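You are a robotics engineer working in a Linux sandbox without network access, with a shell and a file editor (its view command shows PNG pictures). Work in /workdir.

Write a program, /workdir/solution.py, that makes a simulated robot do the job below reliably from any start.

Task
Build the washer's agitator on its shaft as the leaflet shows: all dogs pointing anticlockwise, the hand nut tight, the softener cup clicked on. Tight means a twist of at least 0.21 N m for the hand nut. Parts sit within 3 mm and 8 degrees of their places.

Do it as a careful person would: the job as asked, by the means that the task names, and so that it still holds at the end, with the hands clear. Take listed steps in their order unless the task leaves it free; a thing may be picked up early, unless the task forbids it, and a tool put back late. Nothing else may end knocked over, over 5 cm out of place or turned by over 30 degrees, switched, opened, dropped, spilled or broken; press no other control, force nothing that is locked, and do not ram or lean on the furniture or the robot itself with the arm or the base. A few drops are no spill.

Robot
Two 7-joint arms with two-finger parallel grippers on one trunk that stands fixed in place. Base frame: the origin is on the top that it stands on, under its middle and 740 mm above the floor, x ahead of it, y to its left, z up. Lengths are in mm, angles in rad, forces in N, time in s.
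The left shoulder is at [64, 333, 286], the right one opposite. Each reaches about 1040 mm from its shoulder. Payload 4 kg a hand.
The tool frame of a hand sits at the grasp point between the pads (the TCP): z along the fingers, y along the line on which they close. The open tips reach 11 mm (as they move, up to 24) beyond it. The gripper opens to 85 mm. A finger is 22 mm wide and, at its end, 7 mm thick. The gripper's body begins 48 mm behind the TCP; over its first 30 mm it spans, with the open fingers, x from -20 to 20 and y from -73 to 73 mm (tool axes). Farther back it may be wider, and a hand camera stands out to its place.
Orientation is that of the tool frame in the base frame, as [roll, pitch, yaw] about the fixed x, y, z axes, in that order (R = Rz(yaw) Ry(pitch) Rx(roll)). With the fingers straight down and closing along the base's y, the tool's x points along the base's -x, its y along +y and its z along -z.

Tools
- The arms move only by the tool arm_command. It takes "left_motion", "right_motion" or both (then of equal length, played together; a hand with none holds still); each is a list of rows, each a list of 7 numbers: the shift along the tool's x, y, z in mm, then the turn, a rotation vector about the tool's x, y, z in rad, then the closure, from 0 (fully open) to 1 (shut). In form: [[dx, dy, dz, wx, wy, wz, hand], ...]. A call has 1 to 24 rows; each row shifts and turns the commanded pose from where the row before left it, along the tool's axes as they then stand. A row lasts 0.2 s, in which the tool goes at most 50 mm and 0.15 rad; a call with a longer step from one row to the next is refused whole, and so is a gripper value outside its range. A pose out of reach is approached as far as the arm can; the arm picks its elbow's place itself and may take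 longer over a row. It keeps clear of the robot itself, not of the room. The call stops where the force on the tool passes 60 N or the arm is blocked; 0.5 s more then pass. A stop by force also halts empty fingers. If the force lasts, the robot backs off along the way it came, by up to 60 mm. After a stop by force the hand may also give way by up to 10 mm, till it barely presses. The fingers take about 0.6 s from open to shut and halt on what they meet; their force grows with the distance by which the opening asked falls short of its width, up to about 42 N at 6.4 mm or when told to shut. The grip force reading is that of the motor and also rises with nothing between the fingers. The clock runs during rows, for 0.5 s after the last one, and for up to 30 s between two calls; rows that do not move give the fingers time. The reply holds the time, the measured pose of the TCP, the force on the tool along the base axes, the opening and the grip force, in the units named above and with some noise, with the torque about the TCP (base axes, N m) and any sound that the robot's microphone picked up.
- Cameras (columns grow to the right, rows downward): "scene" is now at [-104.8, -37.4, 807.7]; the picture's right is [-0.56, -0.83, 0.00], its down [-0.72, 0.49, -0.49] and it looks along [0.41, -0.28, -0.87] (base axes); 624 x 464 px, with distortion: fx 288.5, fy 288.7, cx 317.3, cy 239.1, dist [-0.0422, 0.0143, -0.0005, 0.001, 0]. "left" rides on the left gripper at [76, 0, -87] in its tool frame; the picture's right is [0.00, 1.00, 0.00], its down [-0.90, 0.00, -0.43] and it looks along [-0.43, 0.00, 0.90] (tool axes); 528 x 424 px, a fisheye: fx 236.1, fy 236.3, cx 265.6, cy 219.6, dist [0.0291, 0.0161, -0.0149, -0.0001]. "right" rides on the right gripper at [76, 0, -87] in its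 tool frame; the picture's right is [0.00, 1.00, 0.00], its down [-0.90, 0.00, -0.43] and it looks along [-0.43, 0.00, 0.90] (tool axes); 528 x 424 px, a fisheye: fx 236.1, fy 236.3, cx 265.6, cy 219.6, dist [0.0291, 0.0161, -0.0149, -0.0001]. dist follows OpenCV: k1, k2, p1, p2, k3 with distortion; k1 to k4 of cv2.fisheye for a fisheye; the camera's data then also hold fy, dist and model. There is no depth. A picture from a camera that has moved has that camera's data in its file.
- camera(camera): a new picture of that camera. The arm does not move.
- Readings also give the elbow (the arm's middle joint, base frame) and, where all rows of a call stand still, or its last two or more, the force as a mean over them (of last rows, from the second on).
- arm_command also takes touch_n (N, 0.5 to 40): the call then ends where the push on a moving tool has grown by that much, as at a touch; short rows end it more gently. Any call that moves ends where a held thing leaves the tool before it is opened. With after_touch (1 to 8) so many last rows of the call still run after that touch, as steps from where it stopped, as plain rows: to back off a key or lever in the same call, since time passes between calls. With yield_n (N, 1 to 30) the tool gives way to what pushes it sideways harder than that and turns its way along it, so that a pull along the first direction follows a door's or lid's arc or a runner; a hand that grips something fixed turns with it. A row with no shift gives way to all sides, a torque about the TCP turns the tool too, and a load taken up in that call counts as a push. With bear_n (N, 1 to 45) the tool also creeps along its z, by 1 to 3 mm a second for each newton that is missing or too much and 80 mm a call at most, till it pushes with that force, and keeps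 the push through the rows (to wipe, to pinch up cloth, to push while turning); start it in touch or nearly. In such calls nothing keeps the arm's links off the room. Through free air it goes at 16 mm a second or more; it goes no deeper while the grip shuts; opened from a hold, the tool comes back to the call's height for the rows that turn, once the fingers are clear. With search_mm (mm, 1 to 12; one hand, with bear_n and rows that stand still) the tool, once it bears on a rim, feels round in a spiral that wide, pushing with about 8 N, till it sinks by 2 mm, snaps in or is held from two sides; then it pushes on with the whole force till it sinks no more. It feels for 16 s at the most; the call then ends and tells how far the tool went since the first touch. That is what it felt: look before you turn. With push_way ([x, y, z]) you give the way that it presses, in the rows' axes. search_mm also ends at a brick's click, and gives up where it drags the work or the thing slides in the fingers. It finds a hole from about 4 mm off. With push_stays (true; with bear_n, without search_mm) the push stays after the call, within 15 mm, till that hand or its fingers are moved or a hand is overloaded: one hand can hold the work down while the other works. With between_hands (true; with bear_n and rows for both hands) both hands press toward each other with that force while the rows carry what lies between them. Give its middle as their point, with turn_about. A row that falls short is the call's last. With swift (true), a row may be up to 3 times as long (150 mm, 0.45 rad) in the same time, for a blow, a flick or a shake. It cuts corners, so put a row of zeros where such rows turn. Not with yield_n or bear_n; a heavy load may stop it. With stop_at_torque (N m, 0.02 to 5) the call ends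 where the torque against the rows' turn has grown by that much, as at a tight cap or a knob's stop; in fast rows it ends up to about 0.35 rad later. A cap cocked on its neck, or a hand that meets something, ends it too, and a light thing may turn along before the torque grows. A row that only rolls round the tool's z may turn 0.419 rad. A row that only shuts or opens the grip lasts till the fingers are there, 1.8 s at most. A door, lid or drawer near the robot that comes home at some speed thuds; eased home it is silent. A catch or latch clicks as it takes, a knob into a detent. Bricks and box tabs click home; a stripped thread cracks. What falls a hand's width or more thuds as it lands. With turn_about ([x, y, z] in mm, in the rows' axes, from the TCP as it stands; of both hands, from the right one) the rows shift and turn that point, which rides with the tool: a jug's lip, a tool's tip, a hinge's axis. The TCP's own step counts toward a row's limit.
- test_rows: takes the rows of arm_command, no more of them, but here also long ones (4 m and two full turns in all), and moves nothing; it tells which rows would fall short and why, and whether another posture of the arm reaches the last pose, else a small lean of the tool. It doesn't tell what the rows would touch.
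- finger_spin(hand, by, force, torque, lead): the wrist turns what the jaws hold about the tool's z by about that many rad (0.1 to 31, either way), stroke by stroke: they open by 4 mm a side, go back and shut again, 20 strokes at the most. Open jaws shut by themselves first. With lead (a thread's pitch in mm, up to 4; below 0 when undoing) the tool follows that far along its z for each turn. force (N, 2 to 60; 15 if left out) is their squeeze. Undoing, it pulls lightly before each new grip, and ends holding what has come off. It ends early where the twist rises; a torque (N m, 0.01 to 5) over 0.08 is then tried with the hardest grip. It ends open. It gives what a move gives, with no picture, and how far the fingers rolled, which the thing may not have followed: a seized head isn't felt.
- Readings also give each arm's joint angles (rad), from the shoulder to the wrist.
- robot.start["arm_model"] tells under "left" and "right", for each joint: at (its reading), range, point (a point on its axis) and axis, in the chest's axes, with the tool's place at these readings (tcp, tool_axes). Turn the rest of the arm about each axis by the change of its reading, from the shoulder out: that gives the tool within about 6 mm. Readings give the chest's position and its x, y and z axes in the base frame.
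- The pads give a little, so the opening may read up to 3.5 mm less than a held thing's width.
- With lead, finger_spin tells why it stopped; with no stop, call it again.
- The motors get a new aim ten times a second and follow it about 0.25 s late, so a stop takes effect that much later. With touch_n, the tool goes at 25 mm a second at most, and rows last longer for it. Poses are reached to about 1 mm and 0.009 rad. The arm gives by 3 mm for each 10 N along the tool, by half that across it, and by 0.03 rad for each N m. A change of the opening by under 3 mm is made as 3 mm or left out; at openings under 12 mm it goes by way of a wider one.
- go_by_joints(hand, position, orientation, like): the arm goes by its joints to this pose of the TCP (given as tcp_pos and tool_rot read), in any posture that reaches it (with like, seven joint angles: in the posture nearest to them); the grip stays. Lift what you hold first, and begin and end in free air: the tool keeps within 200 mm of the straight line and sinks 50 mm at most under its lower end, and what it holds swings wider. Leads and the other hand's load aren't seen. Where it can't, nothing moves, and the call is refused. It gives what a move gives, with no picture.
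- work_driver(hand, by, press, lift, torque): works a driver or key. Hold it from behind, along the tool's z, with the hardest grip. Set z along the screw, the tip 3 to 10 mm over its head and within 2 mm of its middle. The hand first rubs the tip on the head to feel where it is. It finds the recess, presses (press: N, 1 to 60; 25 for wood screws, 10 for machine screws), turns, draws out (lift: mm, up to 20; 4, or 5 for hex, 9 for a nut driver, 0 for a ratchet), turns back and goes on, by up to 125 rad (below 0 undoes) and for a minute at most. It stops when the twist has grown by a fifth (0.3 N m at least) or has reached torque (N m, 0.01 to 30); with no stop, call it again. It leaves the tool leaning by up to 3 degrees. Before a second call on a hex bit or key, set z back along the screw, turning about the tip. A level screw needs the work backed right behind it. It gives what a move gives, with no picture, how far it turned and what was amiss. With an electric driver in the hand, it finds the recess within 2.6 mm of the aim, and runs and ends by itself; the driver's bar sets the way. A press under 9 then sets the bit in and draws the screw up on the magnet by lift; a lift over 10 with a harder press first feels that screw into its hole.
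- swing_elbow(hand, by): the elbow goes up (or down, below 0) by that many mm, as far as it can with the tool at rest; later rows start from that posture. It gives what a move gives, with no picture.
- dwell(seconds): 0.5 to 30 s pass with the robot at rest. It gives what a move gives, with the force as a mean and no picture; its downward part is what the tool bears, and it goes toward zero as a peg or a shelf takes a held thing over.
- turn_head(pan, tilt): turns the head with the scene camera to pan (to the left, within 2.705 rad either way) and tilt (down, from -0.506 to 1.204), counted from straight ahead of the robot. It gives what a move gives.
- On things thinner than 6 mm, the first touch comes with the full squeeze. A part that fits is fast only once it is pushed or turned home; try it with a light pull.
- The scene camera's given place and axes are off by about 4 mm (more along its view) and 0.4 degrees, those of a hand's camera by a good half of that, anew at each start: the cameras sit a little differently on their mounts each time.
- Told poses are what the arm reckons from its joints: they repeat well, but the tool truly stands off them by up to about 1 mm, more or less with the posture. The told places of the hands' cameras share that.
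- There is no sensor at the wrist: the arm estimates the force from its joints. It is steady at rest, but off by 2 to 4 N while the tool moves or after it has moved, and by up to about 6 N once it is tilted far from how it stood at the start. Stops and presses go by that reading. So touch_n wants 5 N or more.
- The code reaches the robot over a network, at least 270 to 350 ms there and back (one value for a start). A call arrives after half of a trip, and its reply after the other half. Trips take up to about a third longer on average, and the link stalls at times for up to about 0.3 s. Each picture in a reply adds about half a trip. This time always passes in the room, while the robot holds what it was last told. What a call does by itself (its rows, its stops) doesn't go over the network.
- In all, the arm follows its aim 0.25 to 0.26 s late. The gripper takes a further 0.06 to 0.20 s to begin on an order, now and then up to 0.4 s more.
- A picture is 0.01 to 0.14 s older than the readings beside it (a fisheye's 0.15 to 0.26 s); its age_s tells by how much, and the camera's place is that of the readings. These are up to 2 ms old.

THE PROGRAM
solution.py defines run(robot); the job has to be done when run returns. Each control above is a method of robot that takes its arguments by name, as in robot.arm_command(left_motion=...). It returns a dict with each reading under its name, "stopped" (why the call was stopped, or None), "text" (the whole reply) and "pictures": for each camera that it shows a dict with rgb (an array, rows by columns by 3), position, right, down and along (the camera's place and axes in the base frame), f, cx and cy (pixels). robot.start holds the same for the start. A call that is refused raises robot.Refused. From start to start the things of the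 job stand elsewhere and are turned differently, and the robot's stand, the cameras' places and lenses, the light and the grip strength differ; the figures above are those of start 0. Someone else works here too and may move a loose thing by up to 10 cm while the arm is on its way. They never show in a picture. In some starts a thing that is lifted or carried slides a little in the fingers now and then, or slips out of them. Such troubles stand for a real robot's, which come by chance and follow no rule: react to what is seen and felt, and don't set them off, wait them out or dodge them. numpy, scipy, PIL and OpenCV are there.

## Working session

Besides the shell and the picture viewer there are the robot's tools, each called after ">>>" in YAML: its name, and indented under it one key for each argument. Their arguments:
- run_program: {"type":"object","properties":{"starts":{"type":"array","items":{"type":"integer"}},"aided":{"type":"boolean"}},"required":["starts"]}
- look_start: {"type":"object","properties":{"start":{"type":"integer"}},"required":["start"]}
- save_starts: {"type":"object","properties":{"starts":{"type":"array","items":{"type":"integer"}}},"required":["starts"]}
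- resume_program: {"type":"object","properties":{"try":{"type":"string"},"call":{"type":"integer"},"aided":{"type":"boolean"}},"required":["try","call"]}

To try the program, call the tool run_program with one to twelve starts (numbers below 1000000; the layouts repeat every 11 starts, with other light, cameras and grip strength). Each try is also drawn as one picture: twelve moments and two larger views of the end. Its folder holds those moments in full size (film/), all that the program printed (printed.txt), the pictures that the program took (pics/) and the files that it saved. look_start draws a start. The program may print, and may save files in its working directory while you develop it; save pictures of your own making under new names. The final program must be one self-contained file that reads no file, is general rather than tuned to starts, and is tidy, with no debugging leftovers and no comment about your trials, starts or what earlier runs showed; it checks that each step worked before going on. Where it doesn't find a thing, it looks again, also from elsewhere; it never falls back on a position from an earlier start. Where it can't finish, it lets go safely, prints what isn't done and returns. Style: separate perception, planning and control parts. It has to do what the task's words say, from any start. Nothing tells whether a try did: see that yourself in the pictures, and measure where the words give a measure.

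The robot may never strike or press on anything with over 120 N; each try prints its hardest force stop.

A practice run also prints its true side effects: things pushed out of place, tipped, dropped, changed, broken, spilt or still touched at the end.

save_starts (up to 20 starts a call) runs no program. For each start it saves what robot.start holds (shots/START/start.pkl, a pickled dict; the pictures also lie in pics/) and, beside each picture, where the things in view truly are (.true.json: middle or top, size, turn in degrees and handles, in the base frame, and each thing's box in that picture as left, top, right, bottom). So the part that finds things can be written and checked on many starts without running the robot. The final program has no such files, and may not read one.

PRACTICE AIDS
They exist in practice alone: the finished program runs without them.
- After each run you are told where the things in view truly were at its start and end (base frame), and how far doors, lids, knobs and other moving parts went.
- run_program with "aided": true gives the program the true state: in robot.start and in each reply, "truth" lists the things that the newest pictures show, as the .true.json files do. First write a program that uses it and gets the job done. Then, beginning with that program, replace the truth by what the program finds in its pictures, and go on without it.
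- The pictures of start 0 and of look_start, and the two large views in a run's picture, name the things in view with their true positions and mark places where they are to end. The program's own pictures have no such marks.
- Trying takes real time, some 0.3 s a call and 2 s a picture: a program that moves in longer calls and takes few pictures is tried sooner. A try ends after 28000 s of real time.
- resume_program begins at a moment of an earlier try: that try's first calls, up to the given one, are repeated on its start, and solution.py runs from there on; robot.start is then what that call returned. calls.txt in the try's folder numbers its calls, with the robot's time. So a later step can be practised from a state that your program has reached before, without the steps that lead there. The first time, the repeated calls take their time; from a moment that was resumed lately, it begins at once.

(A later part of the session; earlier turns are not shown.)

>>> run_program:
  starts: [66,67,68,69,71,72,73,74,75,76,77,78]

```text
start 66: the program ran to its end; ended at 1012 s after 467 calls; force stops 0; side effects: none; picture: runs/041_start66/film.png
truly, at the start (base frame, mm): vaned base middle [171.0, -612.0, 83.0], turned 70.0 degrees; thrust ring middle [323.0, -410.0, 4.0], turned 33.0 degrees; spiral auger middle [165.0, -35.0, 47.0], turned 94.0 degrees; drive cam middle [321.0, -46.0, 12.0], turned 97.0 degrees; agitator dog middle [68.0, 118.0, 9.0], turned 15.0 degrees; agitator dog middle [386.0, -222.0, 9.0], turned -106.0 degrees; agitator dog middle [311.0, 223.0, 9.0], turned 51.0 degrees; agitator dog middle [416.0, -110.0, 9.0], turned -92.0 degrees; dog retainer middle [378.0, -551.0, 8.0], turned -159.0 degrees; hand nut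 middle [401.0, -276.0, 9.0], turned -53.0 degrees; softener cup middle [417.0, 99.0, 48.0], turned 148.0 degrees
truly, at the end (base frame, mm): vaned base middle [200.0, -250.0, 95.0], turned -180.0 degrees; thrust ring middle [201.0, -251.0, 93.0], turned 109.0 degrees; spiral auger middle [200.0, -250.0, 144.0], turned 65.0 degrees; drive cam middle [201.0, -251.0, 189.0], turned 90.0 degrees; agitator dog middle [208.0, -283.0, 192.0], turned -90.0 degrees; agitator dog middle [232.0, -244.0, 192.0], turned -1.0 degrees; agitator dog middle [169.0, -258.0, 192.0], turned -179.0 degrees; agitator dog middle [194.0, -219.0, 192.0], turned 90.0 degrees; dog retainer middle [200.0, -250.0, 209.0], turned -102.0 degrees; hand nut middle [200.0, -250.0, 226.0], turned -72.0 degrees; softener cup middle [200.0, -250.0, 232.0], turned 130.0 degrees
Trying again: the dog is not seen in its seat.
The agitator is built.
calls 467

start 67: the program ran to its end; ended at 966 s after 452 calls; force stops 0; side effects: none; picture: runs/041_start67/film.png
truly, at the start (base frame, mm): vaned base middle [187.0, -560.0, 83.0], turned 75.0 degrees; thrust ring middle [404.0, -223.0, 4.0], turned 0.0 degrees; spiral auger middle [136.0, 12.0, 47.0], turned 93.0 degrees; drive cam middle [366.0, -56.0, 12.0], turned -138.0 degrees; agitator dog middle [388.0, 173.0, 9.0], turned -22.0 degrees; agitator dog middle [234.0, -29.0, 9.0], turned 180.0 degrees; agitator dog middle [318.0, 114.0, 9.0], turned -21.0 degrees; agitator dog middle [430.0, -154.0, 9.0], turned 163.0 degrees; dog retainer middle [379.0, -556.0, 8.0], turned 21.0 degrees; hand nut middle [379.0, 95.0, 9.0], turned -67.0 degrees; softener cup middle [201.0, 236.0, 48.0], turned -74.0 degrees
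truly, at the end (base frame, mm): vaned base middle [104.0, -522.0, 83.0], turned 74.0 degrees; thrust ring middle [404.0, -223.0, 4.0], turned 0.0 degrees; spiral auger middle [136.0, 12.0, 47.0], turned 93.0 degrees; drive cam middle [366.0, -56.0, 12.0], turned -138.0 degrees; agitator dog middle [388.0, 173.0, 9.0], turned -22.0 degrees; agitator dog middle [234.0, -29.0, 9.0], turned 180.0 degrees; agitator dog middle [318.0, 114.0, 9.0], turned -21.0 degrees; agitator dog middle [430.0, -154.0, 9.0], turned 163.0 degrees; dog retainer middle [379.0, -556.0, 8.0], turned 21.0 degrees; hand nut middle [379.0, 95.0, 9.0], turned -67.0 degrees; softener cup middle [201.0, 236.0, 48.0], turned -74.0 degrees
Trying again: the fingers did not close on the vaned base.
Trying again: the vaned base was not found where it can be taken.
Stopped: the vaned base was not found where it can be taken. Not mounted: vaned base, thrust ring, auger, drive cam, dog, dog, dog, dog, retainer, hand nut, softener cup.
calls 452

start 68: the program ran to its end; ended at 951 s after 434 calls; force stops 0; side effects: none; picture: runs/041_start68/film.png
truly, at the start (base frame, mm): vaned base middle [196.0, -531.0, 83.0], turned -179.0 degrees; thrust ring middle [377.0, -250.0, 4.0], turned 72.0 degrees; spiral auger middle [242.0, 17.0, 47.0], turned 91.0 degrees; drive cam middle [407.0, -9.0, 12.0], turned 87.0 degrees; agitator dog middle [390.0, -125.0, 9.0], turned -91.0 degrees; agitator dog middle [317.0, -77.0, 9.0], turned 88.0 degrees; agitator dog middle [25.0, -208.0, 9.0], turned 118.0 degrees; agitator dog middle [358.0, 93.0, 9.0], turned 139.0 degrees; dog retainer middle [367.0, -479.0, 8.0], turned -154.0 degrees; hand nut middle [410.0, -346.0, 9.0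], turned -134.0 degrees; softener cup middle [140.0, 195.0, 48.0], turned 142.0 degrees
truly, at the end (base frame, mm): vaned base middle [200.0, -250.0, 95.0], turned -90.0 degrees; spiral auger middle [200.0, -250.0, 144.0], turned 61.0 degrees; drive cam middle [199.0, -250.0, 189.0], turned 90.0 degrees; agitator dog middle [207.0, -281.0, 192.0], turned -91.0 degrees; agitator dog middle [168.0, -257.0, 192.0], turned -179.0 degrees; agitator dog middle [231.0, -242.0, 192.0], turned 1.0 degrees; agitator dog middle [193.0, -219.0, 192.0], turned 91.0 degrees; dog retainer middle [200.0, -249.0, 209.0], turned -95.0 degrees; softener cup middle [200.0, -250.0, 232.0], turned 96.0 degrees
The agitator is built.
calls 434

start 69: the program ran to its end; ended at 848 s after 386 calls; force stops 0; side effects: none; picture: runs/041_start69/film.png
truly, at the start (base frame, mm): vaned base middle [165.0, -663.0, 83.0], turned 125.0 degrees; thrust ring middle [410.0, -284.0, 4.0], turned 130.0 degrees; spiral auger middle [143.0, -9.0, 47.0], turned 75.0 degrees; drive cam middle [375.0, -30.0, 12.0], turned -21.0 degrees; agitator dog middle [420.0, 94.0, 9.0], turned -39.0 degrees; agitator dog middle [341.0, 123.0, 9.0], turned 106.0 degrees; agitator dog middle [249.0, -42.0, 9.0], turned 9.0 degrees; agitator dog middle [392.0, 185.0, 9.0], turned -180.0 degrees; dog retainer middle [387.0, -425.0, 8.0], turned 17.0 degrees; hand nut middle [390.0, -169.0, 9.0], turned -172.0 degrees; softener cup middle [8.0, 138.0, 48.0], turned 0.0 degrees
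truly, at the end (base frame, mm): vaned base middle [200.0, -250.0, 95.0], turned -91.0 degrees; thrust ring middle [200.0, -250.0, 93.0], turned 143.0 degrees; spiral auger middle [201.0, -250.0, 144.0], turned 30.0 degrees; drive cam middle [199.0, -250.0, 189.0], turned 0.0 degrees; agitator dog middle [207.0, -281.0, 192.0], turned -89.0 degrees; agitator dog middle [168.0, -257.0, 192.0], turned -176.0 degrees; agitator dog middle [231.0, -242.0, 192.0], turned 1.0 degrees; agitator dog middle [192.0, -218.0, 192.0], turned 90.0 degrees; dog retainer middle [200.0, -250.0, 209.0], turned 62.0 degrees; hand nut middle [200.0, -250.0, 226.0], turned 156.0 degrees; softener cup middle [201.0, -250.0, 232.0], turned -60.0 degrees
The agitator is built.
calls 386

start 71: the program ran to its end; ended at 809 s after 377 calls; force stops 0; side effects: none; picture: runs/041_start71/film.png
truly, at the start (base frame, mm): vaned base middle [205.0, -593.0, 83.0], turned -146.0 degrees; thrust ring middle [360.0, -354.0, 4.0], turned 2.0 degrees; spiral auger middle [130.0, -38.0, 47.0], turned 87.0 degrees; drive cam middle [361.0, -70.0, 12.0], turned -74.0 degrees; agitator dog middle [320.0, 158.0, 9.0], turned -22.0 degrees; agitator dog middle [233.0, -72.0, 9.0], turned 1.0 degrees; agitator dog middle [368.0, -267.0, 9.0], turned 170.0 degrees; agitator dog middle [234.0, -115.0, 9.0], turned 99.0 degrees; dog retainer middle [428.0, -520.0, 8.0], turned 14.0 degrees; hand nut middle [402.0, -169.0, 9.0], turned -39.0 degrees; softener cup middle [165.0, 180.0, 48.0], turned -9.0 degrees
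truly, at the end (base frame, mm): vaned base middle [200.0, -250.0, 95.0], turned -93.0 degrees; thrust ring middle [200.0, -249.0, 93.0], turned 33.0 degrees; spiral auger middle [200.0, -250.0, 144.0], turned 43.0 degrees; drive cam middle [200.0, -250.0, 189.0], turned -91.0 degrees; agitator dog middle [207.0, -282.0, 192.0], turned -91.0 degrees; agitator dog middle [232.0, -243.0, 192.0], turned -1.0 degrees; agitator dog middle [194.0, -219.0, 192.0], turned 89.0 degrees; agitator dog middle [168.0, -256.0, 192.0], turned 180.0 degrees; dog retainer middle [200.0, -249.0, 209.0], turned 74.0 degrees; hand nut middle [200.0, -250.0, 226.0], turned -70.0 degrees; softener cup middle [200.0, -250.0, 232.0], turned -54.0 degrees
The agitator is built.
calls 377

start 72: the program ran to its end; ended at 1322 s after 634 calls; force stops 0; side effects: none; picture: runs/041_start72/film.png
truly, at the start (base frame, mm): vaned base middle [197.0, -617.0, 83.0], turned -38.0 degrees; thrust ring middle [399.0, -327.0, 4.0], turned 79.0 degrees; spiral auger middle [60.0, 146.0, 47.0], turned 24.0 degrees; drive cam middle [312.0, -41.0, 12.0], turned -152.0 degrees; agitator dog middle [393.0, -179.0, 9.0], turned -138.0 degrees; agitator dog middle [406.0, -39.0, 9.0], turned -32.0 degrees; agitator dog middle [379.0, -224.0, 9.0], turned 121.0 degrees; agitator dog middle [318.0, 133.0, 9.0], turned -94.0 degrees; dog retainer middle [406.0, -446.0, 8.0], turned -12.0 degrees; hand nut middle [82.0, -74.0, 9.0], turned -141.0 degrees; softener cup middle [221.0, 105.0, 48.0], turned -10.0 degrees
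truly, at the end (base frame, mm): vaned base middle [200.0, -250.0, 95.0], turned 87.0 degrees; spiral auger middle [200.0, -251.0, 144.0], turned -34.0 degrees; hand nut middle [200.0, -250.0, 226.0], turned -124.0 degrees; softener cup middle [200.0, -251.0, 232.0], turned -53.0 degrees
Trying again: the part slipped out of the fingers.
Trying again: the arm did not get where it was sent.
The agitator is built.
calls 634

start 73: the program ran to its end; ended at 961 s after 437 calls; force stops 0; side effects: none; picture: runs/041_start73/film.png
truly, at the start (base frame, mm): vaned base middle [182.0, -548.0, 83.0], turned 146.0 degrees; thrust ring middle [391.0, -313.0, 4.0], turned 47.0 degrees; spiral auger middle [193.0, 15.0, 47.0], turned 82.0 degrees; drive cam middle [408.0, 29.0, 12.0], turned -17.0 degrees; agitator dog middle [358.0, -75.0, 9.0], turned -13.0 degrees; agitator dog middle [355.0, 164.0, 9.0], turned 73.0 degrees; agitator dog middle [209.0, 170.0, 9.0], turned 32.0 degrees; agitator dog middle [393.0, 227.0, 9.0], turned 38.0 degrees; dog retainer middle [396.0, -447.0, 8.0], turned 124.0 degrees; hand nut middle [314.0, 41.0, 9.0], turned 133.0 degrees; softener cup middle [114.0, 170.0, 48.0], turned -19.0 degrees
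truly, at the end (base frame, mm): vaned base middle [200.0, -249.0, 95.0], turned -90.0 degrees; thrust ring middle [200.0, -249.0, 93.0], turned 71.0 degrees; spiral auger middle [200.0, -250.0, 144.0], turned 36.0 degrees; drive cam middle [200.0, -250.0, 189.0], turned 0.0 degrees; agitator dog middle [208.0, -281.0, 192.0], turned -90.0 degrees; agitator dog middle [193.0, -218.0, 192.0], turned 92.0 degrees; agitator dog middle [169.0, -257.0, 192.0], turned -180.0 degrees; agitator dog middle [231.0, -243.0, 192.0], turned 4.0 degrees; dog retainer middle [200.0, -250.0, 209.0], turned 169.0 degrees; hand nut middle [200.0, -250.0, 226.0], turned 66.0 degrees; softener cup middle [200.0, -250.0, 232.0], turned -64.0 degrees
Trying again: the fingers did not close on the hand nut.
The agitator is built.
calls 437

start 74: the program ran to its end; ended at 1306 s after 629 calls; force stops 0; side effects: none; picture: runs/041_start74/film.png
truly, at the start (base frame, mm): vaned base middle [206.0, -544.0, 83.0], turned 99.0 degrees; thrust ring middle [394.0, -278.0, 4.0], turned 162.0 degrees; spiral auger middle [193.0, -77.0, 47.0], turned -73.0 degrees; drive cam middle [357.0, -29.0, 12.0], turned 16.0 degrees; agitator dog middle [396.0, -152.0, 9.0], turned -62.0 degrees; agitator dog middle [334.0, 75.0, 9.0], turned -130.0 degrees; agitator dog middle [311.0, 136.0, 9.0], turned -63.0 degrees; agitator dog middle [68.0, -62.0, 9.0], turned 179.0 degrees; dog retainer middle [395.0, -461.0, 8.0], turned -153.0 degrees; hand nut middle [402.0, 168.0, 9.0], turned 115.0 degrees; softener cup middle [122.0, 194.0, 48.0], turned 62.0 degrees
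truly, at the end (base frame, mm): vaned base middle [200.0, -250.0, 95.0], turned -179.0 degrees; spiral auger middle [200.0, -250.0, 144.0], turned -116.0 degrees; agitator dog middle [193.0, -219.0, 192.0], turned 95.0 degrees; agitator dog middle [169.0, -258.0, 192.0], turned -180.0 degrees; hand nut middle [200.0, -250.0, 226.0], turned 76.0 degrees; softener cup middle [200.0, -250.0, 232.0], turned 31.0 degrees
Trying again: the dog is not seen in its seat.
Trying again: the part slipped out of the fingers.
Trying again: the part slipped out of the fingers.
The agitator is built.
calls 629

start 75: the program ran to its end; ended at 856 s after 403 calls; force stops 0; side effects: none; picture: runs/041_start75/film.png
truly, at the start (base frame, mm): vaned base middle [165.0, -526.0, 83.0], turned 177.0 degrees; thrust ring middle [399.0, -286.0, 4.0], turned 17.0 degrees; spiral auger middle [152.0, -24.0, 47.0], turned 95.0 degrees; drive cam middle [340.0, -35.0, 12.0], turned -62.0 degrees; agitator dog middle [357.0, 105.0, 9.0], turned -8.0 degrees; agitator dog middle [348.0, 179.0, 9.0], turned -146.0 degrees; agitator dog middle [356.0, -121.0, 9.0], turned -49.0 degrees; agitator dog middle [278.0, 79.0, 9.0], turned 50.0 degrees; dog retainer middle [357.0, -398.0, 8.0], turned 16.0 degrees; hand nut middle [381.0, -209.0, 9.0], turned 174.0 degrees; softener cup middle [180.0, 170.0, 48.0], turned 15.0 degrees
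truly, at the end (base frame, mm): vaned base middle [200.0, -250.0, 95.0], turned -85.0 degrees; thrust ring middle [201.0, -250.0, 93.0], turned 42.0 degrees; spiral auger middle [200.0, -250.0, 144.0], turned 66.0 degrees; drive cam middle [201.0, -251.0, 189.0], turned -90.0 degrees; agitator dog middle [232.0, -243.0, 192.0], turned -1.0 degrees; agitator dog middle [193.0, -219.0, 192.0], turned 92.0 degrees; agitator dog middle [169.0, -258.0, 192.0], turned 179.0 degrees; agitator dog middle [208.0, -282.0, 192.0], turned -88.0 degrees; dog retainer middle [200.0, -250.0, 209.0], turned 61.0 degrees; hand nut middle [200.0, -250.0, 226.0], turned 157.0 degrees; softener cup middle [200.0, -250.0, 232.0], turned -30.0 degrees
The agitator is built.
calls 403

start 76: the program ran to its end; ended at 1109 s after 489 calls; force stops 0; side effects: none; picture: runs/041_start76/film.png
truly, at the start (base frame, mm): vaned base middle [188.0, -579.0, 83.0], turned 164.0 degrees; thrust ring middle [395.0, -275.0, 4.0], turned 166.0 degrees; spiral auger middle [140.0, -3.0, 47.0], turned 89.0 degrees; drive cam middle [363.0, -62.0, 12.0], turned 166.0 degrees; agitator dog middle [359.0, 147.0, 9.0], turned 24.0 degrees; agitator dog middle [261.0, 37.0, 9.0], turned 40.0 degrees; agitator dog middle [282.0, 158.0, 9.0], turned 56.0 degrees; agitator dog middle [206.0, -101.0, 9.0], turned 94.0 degrees; dog retainer middle [403.0, -519.0, 8.0], turned -129.0 degrees; hand nut middle [272.0, -56.0, 9.0], turned -70.0 degrees; softener cup middle [121.0, 194.0, 48.0], turned 163.0 degrees
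truly, at the end (base frame, mm): vaned base middle [200.0, -250.0, 95.0], turned -90.0 degrees; thrust ring middle [200.0, -250.0, 93.0], turned -179.0 degrees; spiral auger middle [200.0, -251.0, 144.0], turned 45.0 degrees; drive cam middle [201.0, -250.0, 189.0], turned 180.0 degrees; agitator dog middle [169.0, -257.0, 192.0], turned 179.0 degrees; agitator dog middle [208.0, -281.0, 192.0], turned -89.0 degrees; agitator dog middle [232.0, -242.0, 192.0], turned -4.0 degrees; agitator dog middle [194.0, -219.0, 192.0], turned 92.0 degrees; dog retainer middle [200.0, -250.0, 209.0], turned -70.0 degrees; hand nut middle [200.0, -250.0, 226.0], turned -115.0 degrees; softener cup middle [200.0, -251.0, 232.0], turned 131.0 degrees
Trying again: the fingers did not close on the dog.
Trying again: the dog is not seen in its seat.
The agitator is built.
calls 489

start 77: the program ran to its end; ended at 1006 s after 482 calls; force stops 0; side effects: none; picture: runs/041_start77/film.png
truly, at the start (base frame, mm): vaned base middle [171.0, -612.0, 83.0], turned 70.0 degrees; thrust ring middle [323.0, -410.0, 4.0], turned 33.0 degrees; spiral auger middle [165.0, -35.0, 47.0], turned 94.0 degrees; drive cam middle [321.0, -46.0, 12.0], turned 97.0 degrees; agitator dog middle [68.0, 118.0, 9.0], turned 15.0 degrees; agitator dog middle [386.0, -222.0, 9.0], turned -106.0 degrees; agitator dog middle [311.0, 223.0, 9.0], turned 51.0 degrees; agitator dog middle [416.0, -110.0, 9.0], turned -92.0 degrees; dog retainer middle [378.0, -551.0, 8.0], turned -159.0 degrees; hand nut middle [401.0, -276.0, 9.0], turned -53.0 degrees; softener cup middle [417.0, 99.0, 48.0], turned 148.0 degrees
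truly, at the end (base frame, mm): vaned base middle [200.0, -250.0, 95.0], turned -180.0 degrees; thrust ring middle [201.0, -249.0, 93.0], turned 108.0 degrees; spiral auger middle [200.0, -250.0, 144.0], turned 64.0 degrees; drive cam middle [201.0, -251.0, 189.0], turned 90.0 degrees; agitator dog middle [207.0, -282.0, 192.0], turned -92.0 degrees; agitator dog middle [193.0, -219.0, 192.0], turned 88.0 degrees; agitator dog middle [168.0, -258.0, 192.0], turned 177.0 degrees; agitator dog middle [232.0, -243.0, 192.0], turned -2.0 degrees; dog retainer middle [200.0, -250.0, 209.0], turned -100.0 degrees; hand nut middle [200.0, -250.0, 226.0], turned -74.0 degrees; softener cup middle [200.0, -250.0, 232.0], turned 133.0 degrees
Trying again: the dog is not seen in its seat.
The agitator is built.
calls 482

start 78: the program ran to its end; ended at 863 s after 522 calls; force stops 0; side effects: none; picture: runs/041_start78/film.png
truly, at the start (base frame, mm): vaned base middle [187.0, -560.0, 83.0], turned 75.0 degrees; thrust ring middle [404.0, -223.0, 4.0], turned 0.0 degrees; spiral auger middle [136.0, 12.0, 47.0], turned 93.0 degrees; drive cam middle [366.0, -56.0, 12.0], turned -138.0 degrees; agitator dog middle [388.0, 173.0, 9.0], turned -22.0 degrees; agitator dog middle [234.0, -29.0, 9.0], turned 180.0 degrees; agitator dog middle [318.0, 114.0, 9.0], turned -21.0 degrees; agitator dog middle [430.0, -154.0, 9.0], turned 163.0 degrees; dog retainer middle [380.0, -556.0, 8.0], turned 21.0 degrees; hand nut middle [379.0, 95.0, 9.0], turned -67.0 degrees; softener cup middle [201.0, 236.0, 48.0], turned -74.0 degrees
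truly, at the end (base frame, mm): vaned base middle [200.0, -250.0, 95.0], turned -180.0 degrees; thrust ring middle [200.0, -250.0, 93.0], turned 12.0 degrees; spiral auger middle [201.0, -251.0, 144.0], turned 49.0 degrees; drive cam middle [199.0, -249.0, 189.0], turned -180.0 degrees; agitator dog middle [231.0, -242.0, 192.0], turned 0.0 degrees; agitator dog middle [193.0, -219.0, 192.0], turned 95.0 degrees; agitator dog middle [207.0, -282.0, 192.0], turned -93.0 degrees; agitator dog middle [168.0, -256.0, 192.0], turned 179.0 degrees; dog retainer middle [380.0, -556.0, 8.0], turned 21.0 degrees; hand nut middle [379.0, 95.0, 9.0], turned -67.0 degrees; softener cup middle [201.0, 236.0, 48.0], turned -74.0 degrees
Trying again: the fingers did not close on the dog.
Trying again: the fingers did not close on the dog.
Trying again: the fingers did not close on the dog.
Trying again: the dog is not seen in its seat.
Stopped: the retainer could not be mounted. Not mounted: retainer, hand nut, softener cup.
calls 522
```

```bash
cd /workdir; grep -v '^    ' runs/041_start67/trace.txt | tail -40; echo ------; grep -v '^    ' runs/041_start78/trace.txt | tail -80
```

```text
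calibration [-1.73  2.01 -2.06] [ 199.9  -250.15] -0.01 0.86
map [('drive cam', [366.0, -56.0], 0.89), ('dog', [430.0, -154.0], 0.75), ('thrust ring', [403.0, -223.0], 0.88), ('auger', [137.0, 12.0], 1.0), ('dog', [234.0, -30.0], 0.94), ('hand nut', [378.0, 95.0], 1.0), ('softener cup', [201.0, 236.0], 0.88), ('dog', [387.0, 173.0], 0.86), ('dog', [318.0, 113.0], 1.0), ('vaned base', [186.0, -559.0], 1.0), ('retainer', [379.0, -555.0], 1.0)]
approach vaned base right [ 186.2 -559.   174.3] -60 0 43 0.0 True
SETBACK the fingers did not close on the vaned base
examined vaned base [104.0, -522.0, 82.0] 3 None
searched [('thrust ring', [403.0, -223.0], 0.88), ('auger', [137.0, 12.0], 1.0), ('dog', [234.0, -30.0], 0.94), ('hand nut', [378.0, 95.0], 1.0), ('softener cup', [201.0, 236.0], 0.88), ('dog', [387.0, 173.0], 0.86), ('dog', [318.0, 113.0], 1.0), ('retainer', [379.0, -555.0], 0.96), ('vaned base', [102.0, -524.0], 0.76), ('drive cam', [365.0, -56.0], 0.9), ('dog', [430.0, -154.0], 0.75)]
examined vaned base [365.0, -30.0, 8.0] 3 None
examined vaned base [360.0, 70.0, 8.0] 3 None
searched [('hand nut', [378.0, 95.0], 1.0), ('dog', [387.0, 173.0], 0.86), ('dog', [318.0, 113.0], 1.0), ('retainer', [379.0, -555.0], 0.96), ('drive cam', [365.0, -56.0], 0.9), ('dog', [430.0, -154.0], 0.75), ('auger', [137.0, 12.0], 1.0), ('softener cup', [201.0, 236.0], 0.89), ('dog', [234.0, -29.0], 0.94), ('thrust ring', [403.0, -223.0], 0.99), ('vaned base', [103.0, -525.0], 0.97)]
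examined vaned base [360.0, 120.0, 8.0] 3 None
searched [('hand nut', [378.0, 95.0], 1.0), ('dog', [387.0, 173.0], 0.86), ('dog', [318.0, 113.0], 1.0), ('retainer', [379.0, -555.0], 0.96), ('drive cam', [365.0, -56.0], 0.9), ('dog', [430.0, -154.0], 0.75), ('auger', [137.0, 12.0], 1.0), ('softener cup', [201.0, 236.0], 0.89), ('dog', [234.0, -29.0], 0.94), ('thrust ring', [403.0, -223.0], 0.99), ('vaned base', [104.0, -522.0], 0.91)]
examined vaned base [340.0, 85.0, 8.0] 3 None
searched [('hand nut', [378.0, 95.0], 1.0), ('dog', [387.0, 173.0], 0.86), ('dog', [318.0, 113.0], 1.0), ('retainer', [379.0, -555.0], 0.96), ('drive cam', [365.0, -56.0], 0.9), ('dog', [430.0, -154.0], 0.75), ('auger', [137.0, 12.0], 1.0), ('softener cup', [201.0, 236.0], 0.89), ('dog', [234.0, -29.0], 0.94), ('vaned base', [104.0, -522.0], 0.91), ('thrust ring', [403.0, -223.0], 0.93)]
examined vaned base [370.0, 225.0, 8.0] 3 None
searched [('hand nut', [378.0, 95.0], 1.0), ('dog', [387.0, 173.0], 0.86), ('dog', [318.0, 113.0], 1.0), ('retainer', [379.0, -555.0], 0.96), ('drive cam', [365.0, -56.0], 0.9), ('auger', [137.0, 12.0], 1.0), ('softener cup', [201.0, 236.0], 0.89), ('dog', [234.0, -29.0], 0.94), ('vaned base', [104.0, -522.0], 0.91), ('dog', [430.0, -154.0], 0.89), ('thrust ring', [403.0, -223.0], 1.0)]
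examined vaned base [365.0, 100.0, 8.0] 3 None
searched [('hand nut', [378.0, 95.0], 1.0), ('dog', [387.0, 173.0], 0.86), ('dog', [318.0, 113.0], 1.0), ('retainer', [379.0, -555.0], 0.96), ('drive cam', [365.0, -56.0], 0.9), ('auger', [137.0, 12.0], 1.0), ('dog', [234.0, -29.0], 0.94), ('vaned base', [104.0, -522.0], 0.91), ('dog', [430.0, -154.0], 0.89), ('thrust ring', [403.0, -223.0], 1.0), ('softener cup', [201.0, 236.0], 1.0)]
searched [('hand nut', [378.0, 95.0], 1.0), ('dog', [387.0, 173.0], 0.86), ('dog', [318.0, 113.0], 1.0), ('retainer', [379.0, -555.0], 0.96), ('drive cam', [365.0, -56.0], 0.9), ('auger', [137.0, 12.0], 1.0), ('dog', [234.0, -29.0], 0.94), ('vaned base', [104.0, -522.0], 0.91), ('dog', [430.0, -154.0], 0.89), ('thrust ring', [403.0, -223.0], 1.0), ('softener cup', [201.0, 236.0], 1.0)]
examined vaned base [355.0, 305.0, 8.0] 3 None
searched [('hand nut', [378.0, 95.0], 1.0), ('dog', [387.0, 173.0], 0.86), ('dog', [318.0, 113.0], 1.0), ('retainer', [379.0, -555.0], 0.96), ('drive cam', [365.0, -56.0], 0.9), ('auger', [137.0, 12.0], 1.0), ('dog', [234.0, -29.0], 0.94), ('dog', [430.0, -154.0], 0.89), ('thrust ring', [403.0, -223.0], 1.0), ('softener cup', [201.0, 236.0], 1.0), ('vaned base', [104.0, -522.0], 1.0)]
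examined vaned base [395.0, -350.0, 8.0] 3 None
examined vaned base [370.0, -185.0, 8.0] 3 None
SETBACK the vaned base was not found where it can be taken
examined vaned base [104.0, -522.0, 82.0] 3 None
searched [('hand nut', [378.0, 95.0], 1.0), ('dog', [387.0, 173.0], 0.86), ('dog', [318.0, 113.0], 1.0), ('retainer', [379.0, -555.0], 0.96), ('drive cam', [365.0, -56.0], 0.9), ('auger', [137.0, 12.0], 1.0), ('dog', [234.0, -29.0], 0.94), ('dog', [430.0, -154.0], 0.89), ('thrust ring', [403.0, -223.0], 1.0), ('softener cup', [201.0, 236.0], 1.0), ('vaned base', [103.0, -525.0], 0.76)]
examined vaned base [365.0, -30.0, 8.0] 3 None
examined vaned base [360.0, 105.0, 8.0] 3 None
searched [('hand nut', [378.0, 95.0], 1.0), ('dog', [318.0, 113.0], 1.0), ('retainer', [379.0, -555.0], 0.96), ('drive cam', [365.0, -56.0], 0.9), ('auger', [137.0, 12.0], 1.0), ('dog', [234.0, -29.0], 0.94), ('dog', [430.0, -154.0], 0.89), ('thrust ring', [403.0, -223.0], 1.0), ('softener cup', [201.0, 236.0], 1.0), ('vaned base', [103.0, -525.0], 0.76), ('dog', [388.0, 173.0], 0.88)]
searched [('hand nut', [378.0, 95.0], 1.0), ('dog', [318.0, 113.0], 1.0), ('retainer', [379.0, -555.0], 0.96), ('drive cam', [365.0, -56.0], 0.9), ('auger', [137.0, 12.0], 1.0), ('dog', [234.0, -29.0], 0.94), ('dog', [430.0, -154.0], 0.89), ('thrust ring', [403.0, -223.0], 1.0), ('softener cup', [201.0, 236.0], 1.0), ('dog', [388.0, 173.0], 0.88), ('vaned base', [104.0, -522.0], 0.91)]
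examined vaned base [340.0, 80.0, 8.0] 3 None
searched [('hand nut', [378.0, 95.0], 1.0), ('dog', [318.0, 113.0], 1.0), ('retainer', [379.0, -555.0], 0.96), ('drive cam', [365.0, -56.0], 0.9), ('auger', [137.0, 12.0], 1.0), ('dog', [234.0, -29.0], 0.94), ('dog', [430.0, -154.0], 0.89), ('thrust ring', [403.0, -223.0], 1.0), ('softener cup', [201.0, 236.0], 1.0), ('dog', [388.0, 173.0], 0.88), ('vaned base', [104.0, -522.0], 0.91)]
examined vaned base [370.0, 225.0, 8.0] 3 None
searched [('hand nut', [378.0, 95.0], 1.0), ('dog', [318.0, 113.0], 1.0), ('retainer', [379.0, -555.0], 0.96), ('drive cam', [365.0, -56.0], 0.9), ('auger', [137.0, 12.0], 1.0), ('dog', [234.0, -29.0], 0.94), ('dog', [430.0, -154.0], 0.89), ('thrust ring', [403.0, -223.0], 1.0), ('softener cup', [201.0, 236.0], 1.0), ('dog', [388.0, 173.0], 0.88), ('vaned base', [104.0, -522.0], 0.91)]
examined vaned base [365.0, 40.0, 8.0] 3 None
searched [('hand nut', [378.0, 95.0], 1.0), ('dog', [318.0, 113.0], 1.0), ('retainer', [379.0, -555.0], 0.96), ('drive cam', [365.0, -56.0], 0.9), ('auger', [137.0, 12.0], 1.0), ('dog', [234.0, -29.0], 0.94), ('dog', [430.0, -154.0], 0.89), ('thrust ring', [403.0, -223.0], 1.0), ('softener cup', [201.0, 236.0], 1.0), ('dog', [388.0, 173.0], 0.88), ('vaned base', [104.0, -522.0], 0.91)]
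searched [('hand nut', [378.0, 95.0], 1.0), ('dog', [318.0, 113.0], 1.0), ('retainer', [379.0, -555.0], 0.96), ('drive cam', [365.0, -56.0], 0.9), ('auger', [137.0, 12.0], 1.0), ('dog', [234.0, -29.0], 0.94), ('dog', [430.0, -154.0], 0.89), ('thrust ring', [403.0, -223.0], 1.0), ('softener cup', [201.0, 236.0], 1.0), ('dog', [388.0, 173.0], 0.88), ('vaned base', [104.0, -522.0], 0.91)]
examined vaned base [355.0, 305.0, 8.0] 3 None
searched [('hand nut', [378.0, 95.0], 1.0), ('dog', [318.0, 113.0], 1.0), ('retainer', [379.0, -555.0], 0.96), ('drive cam', [365.0, -56.0], 0.9), ('auger', [137.0, 12.0], 1.0), ('dog', [234.0, -29.0], 0.94), ('dog', [430.0, -154.0], 0.89), ('thrust ring', [403.0, -223.0], 1.0), ('softener cup', [201.0, 236.0], 1.0), ('dog', [388.0, 173.0], 0.88), ('vaned base', [104.0, -522.0], 0.99)]
examined vaned base [395.0, -350.0, 8.0] 3 None
examined vaned base [370.0, -185.0, 8.0] 3 None
------
grip dog [-0.32 -0.09 34.7 ] -90.2 0.98 moved [-0.43 -0.41]
carry [70, 70, 70, 70, 70, 70, 78, 143, 175, 217, 251, 251, 281, 281, 281, 281, 281]
recheck None
lowered dog [ 0.2  0.5 -0.2] 182.8 True
confirm dog [-0.   0.2 -0.3] 1.0 0.98
dog check (array([0.7, 0.1, 0.6]), -0.8, 0.86) -90
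dog check (array([-0.2,  0.5,  3.8]), -1.2, 0.98) 0
dog check (array([0.3, 0.3, 0.1]), 1.9, 1.0) 90
dog check (array([0.5, 0.7, 2.4]), 1.0, 0.97) -180
confirm dog [-0.2  0.6  3.8] -1.0 1.0
take again dog [0.  0.  3.8] -1.0
recheck (array([-0.3, -0.3,  3.1]), array([ 0. , -0. ,  0.1]))
lowered dog [ 0.7 -0.1  0.3] 183.3 True
confirm dog [0.8 0.3 0.3] 1.3 1.0
dog check (array([0.9, 0.4, 2.1]), 0.1, 0.94) -90
dog check (array([-0.2,  0.4,  0.3]), 2.1, 1.0) 90
dog check (array([0.5, 0.4, 2.3]), 1.8, 1.0) -180
dog check (array([-0. ,  0.6,  5.9]), 1.5, 0.92) 0
confirm dog [-1.1  0.4 11.1] 1.0 0.85
take again dog [-1.1  0.4 11.1] 1.0
SETBACK the fingers did not close on the dog
confirm dog [1.  0.3 0.3] 1.5 1.0
confirm dog [1.  0.3 0.3] 1.5 1.0
dog check (array([1.2, 1. , 4.6]), 0.1, 0.86) -90
dog check (array([0.1, 0.4, 0.4]), 2.2, 1.0) 90
dog check (array([ 0.4,  0.3, -0. ]), 2.0, 0.95) -180
dog check (array([-0.2,  0.6,  8.1]), 1.1, 0.92) 0
confirm dog [1.2 1.  4.7] -0.2 0.83
take again dog [0.  0.  4.7] -0.2
recheck (array([ 0. , -0.4,  4.5]), array([ 0. , -0. ,  1.5]))
lowered dog [-0.4 -0.6 -0.2] 182.8 True
confirm dog [ 0.3 -0.1 -0.1] -1.3 0.88
dog check (array([ 0.4, -0.3,  3. ]), 4.7, 1.0) 90
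dog check (array([ 0.6, -0.1, -0.1]), 2.1, 0.91) -180
dog check (array([0.4, 0.5, 6.2]), 0.9, 0.89) 0
dog check (array([1. , 0.4, 3.7]), -2.5, 0.83) -90
confirm dog [-0.2  0.5  8.8] 0.7 0.85
take again dog [-0.2  0.5  8.8] 0.7
SETBACK the fingers did not close on the dog
confirm dog [1.  0.1 0.3] 2.9 0.98
confirm dog [1.  0.2 0.3] 2.7 0.98
dog check (array([0. , 0.3, 0.4]), 5.4, 1.0) 90
dog check (array([1.3, 0.1, 4.9]), 1.8, 0.94) -180
dog check (array([0.6, 0.9, 5.8]), -2.1, 0.82) -90
dog check (array([-0.6,  0.6,  8.7]), 0.6, 0.85) 0
confirm dog [1.3 0.1 4.7] 1.9 0.97
take again dog [0.  0.  4.7] 1.9
recheck (array([-0.2, -0.1,  3.7]), array([0. , 0. , 0.6]))
lowered dog [-0.3  0.2  0.7] 183.7 True
confirm dog [-0.3  0.1 -0.3] 0.2 1.0
dog check (array([0.1, 0.7, 0.5]), 4.9, 1.0) 90
dog check (array([0.5, 0.3, 0.8]), -2.2, 0.91) -90
dog check (array([-0.3,  0.9,  5.4]), 1.6, 1.0) 0
dog check (array([-0.3,  0.4,  0. ]), 0.6, 0.97) -180
confirm dog [-0.3  0.9  5.6] 1.3 0.92
take again dog [0.  0.  5.6] 1.3
SETBACK the fingers did not close on the dog
confirm dog [-0.1  0.2  0.4] -0.0 1.0
confirm dog [0.  0.2 0.2] 0.9 1.0
dog check (array([0.2, 1.1, 0.7]), 4.7, 1.0) 90
dog check (array([-0. ,  1. ,  5.2]), -2.7, 0.86) -90
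dog check (array([-0.4,  1. ,  0.7]), -0.7, 0.97) -180
dog check (array([-0.7,  0.6,  5.4]), -1.2, 0.91) 0
confirm dog [-0.   0.1  0.6] -2.5 0.85
confirm dog [-0.   0.2  0.8] -2.5 0.83
dog check (array([0.1, 0.5, 3.5]), 4.4, 0.97) 90
dog check (array([0.7, 1.1, 6. ]), -1.2, 0.95) -180
dog check (array([-1.3,  0.6,  8.3]), -1.6, 0.82) 0
dog check (array([-0. ,  1.1,  5.2]), -3.6, 0.8) -90
confirm dog [0.2 1.1 0.7] 4.7 1.0
confirm dog [0.1 0.5 3.2] 4.4 1.0
dog check (array([0.6, 1.2, 5.9]), -0.9, 0.92) -180
dog check (array([-1.3,  0.6,  8.3]), -1.4, 0.89) 0
dog check (array([-0. ,  1.1,  5.2]), -3.4, 0.83) -90
dog check (array([0.2, 0.1, 5.5]), 4.1, 1.0) 90
confirm dog [0.  1.2 3.1] -1.0 1.0
confirm dog [0.8 1.1 6. ] -1.5 0.88
SETBACK the dog is not seen in its seat
confirm dog [0.3 1.1 3.4] -1.6 0.95
confirm dog [-0.4  1.   0.9] -0.9 0.98
```

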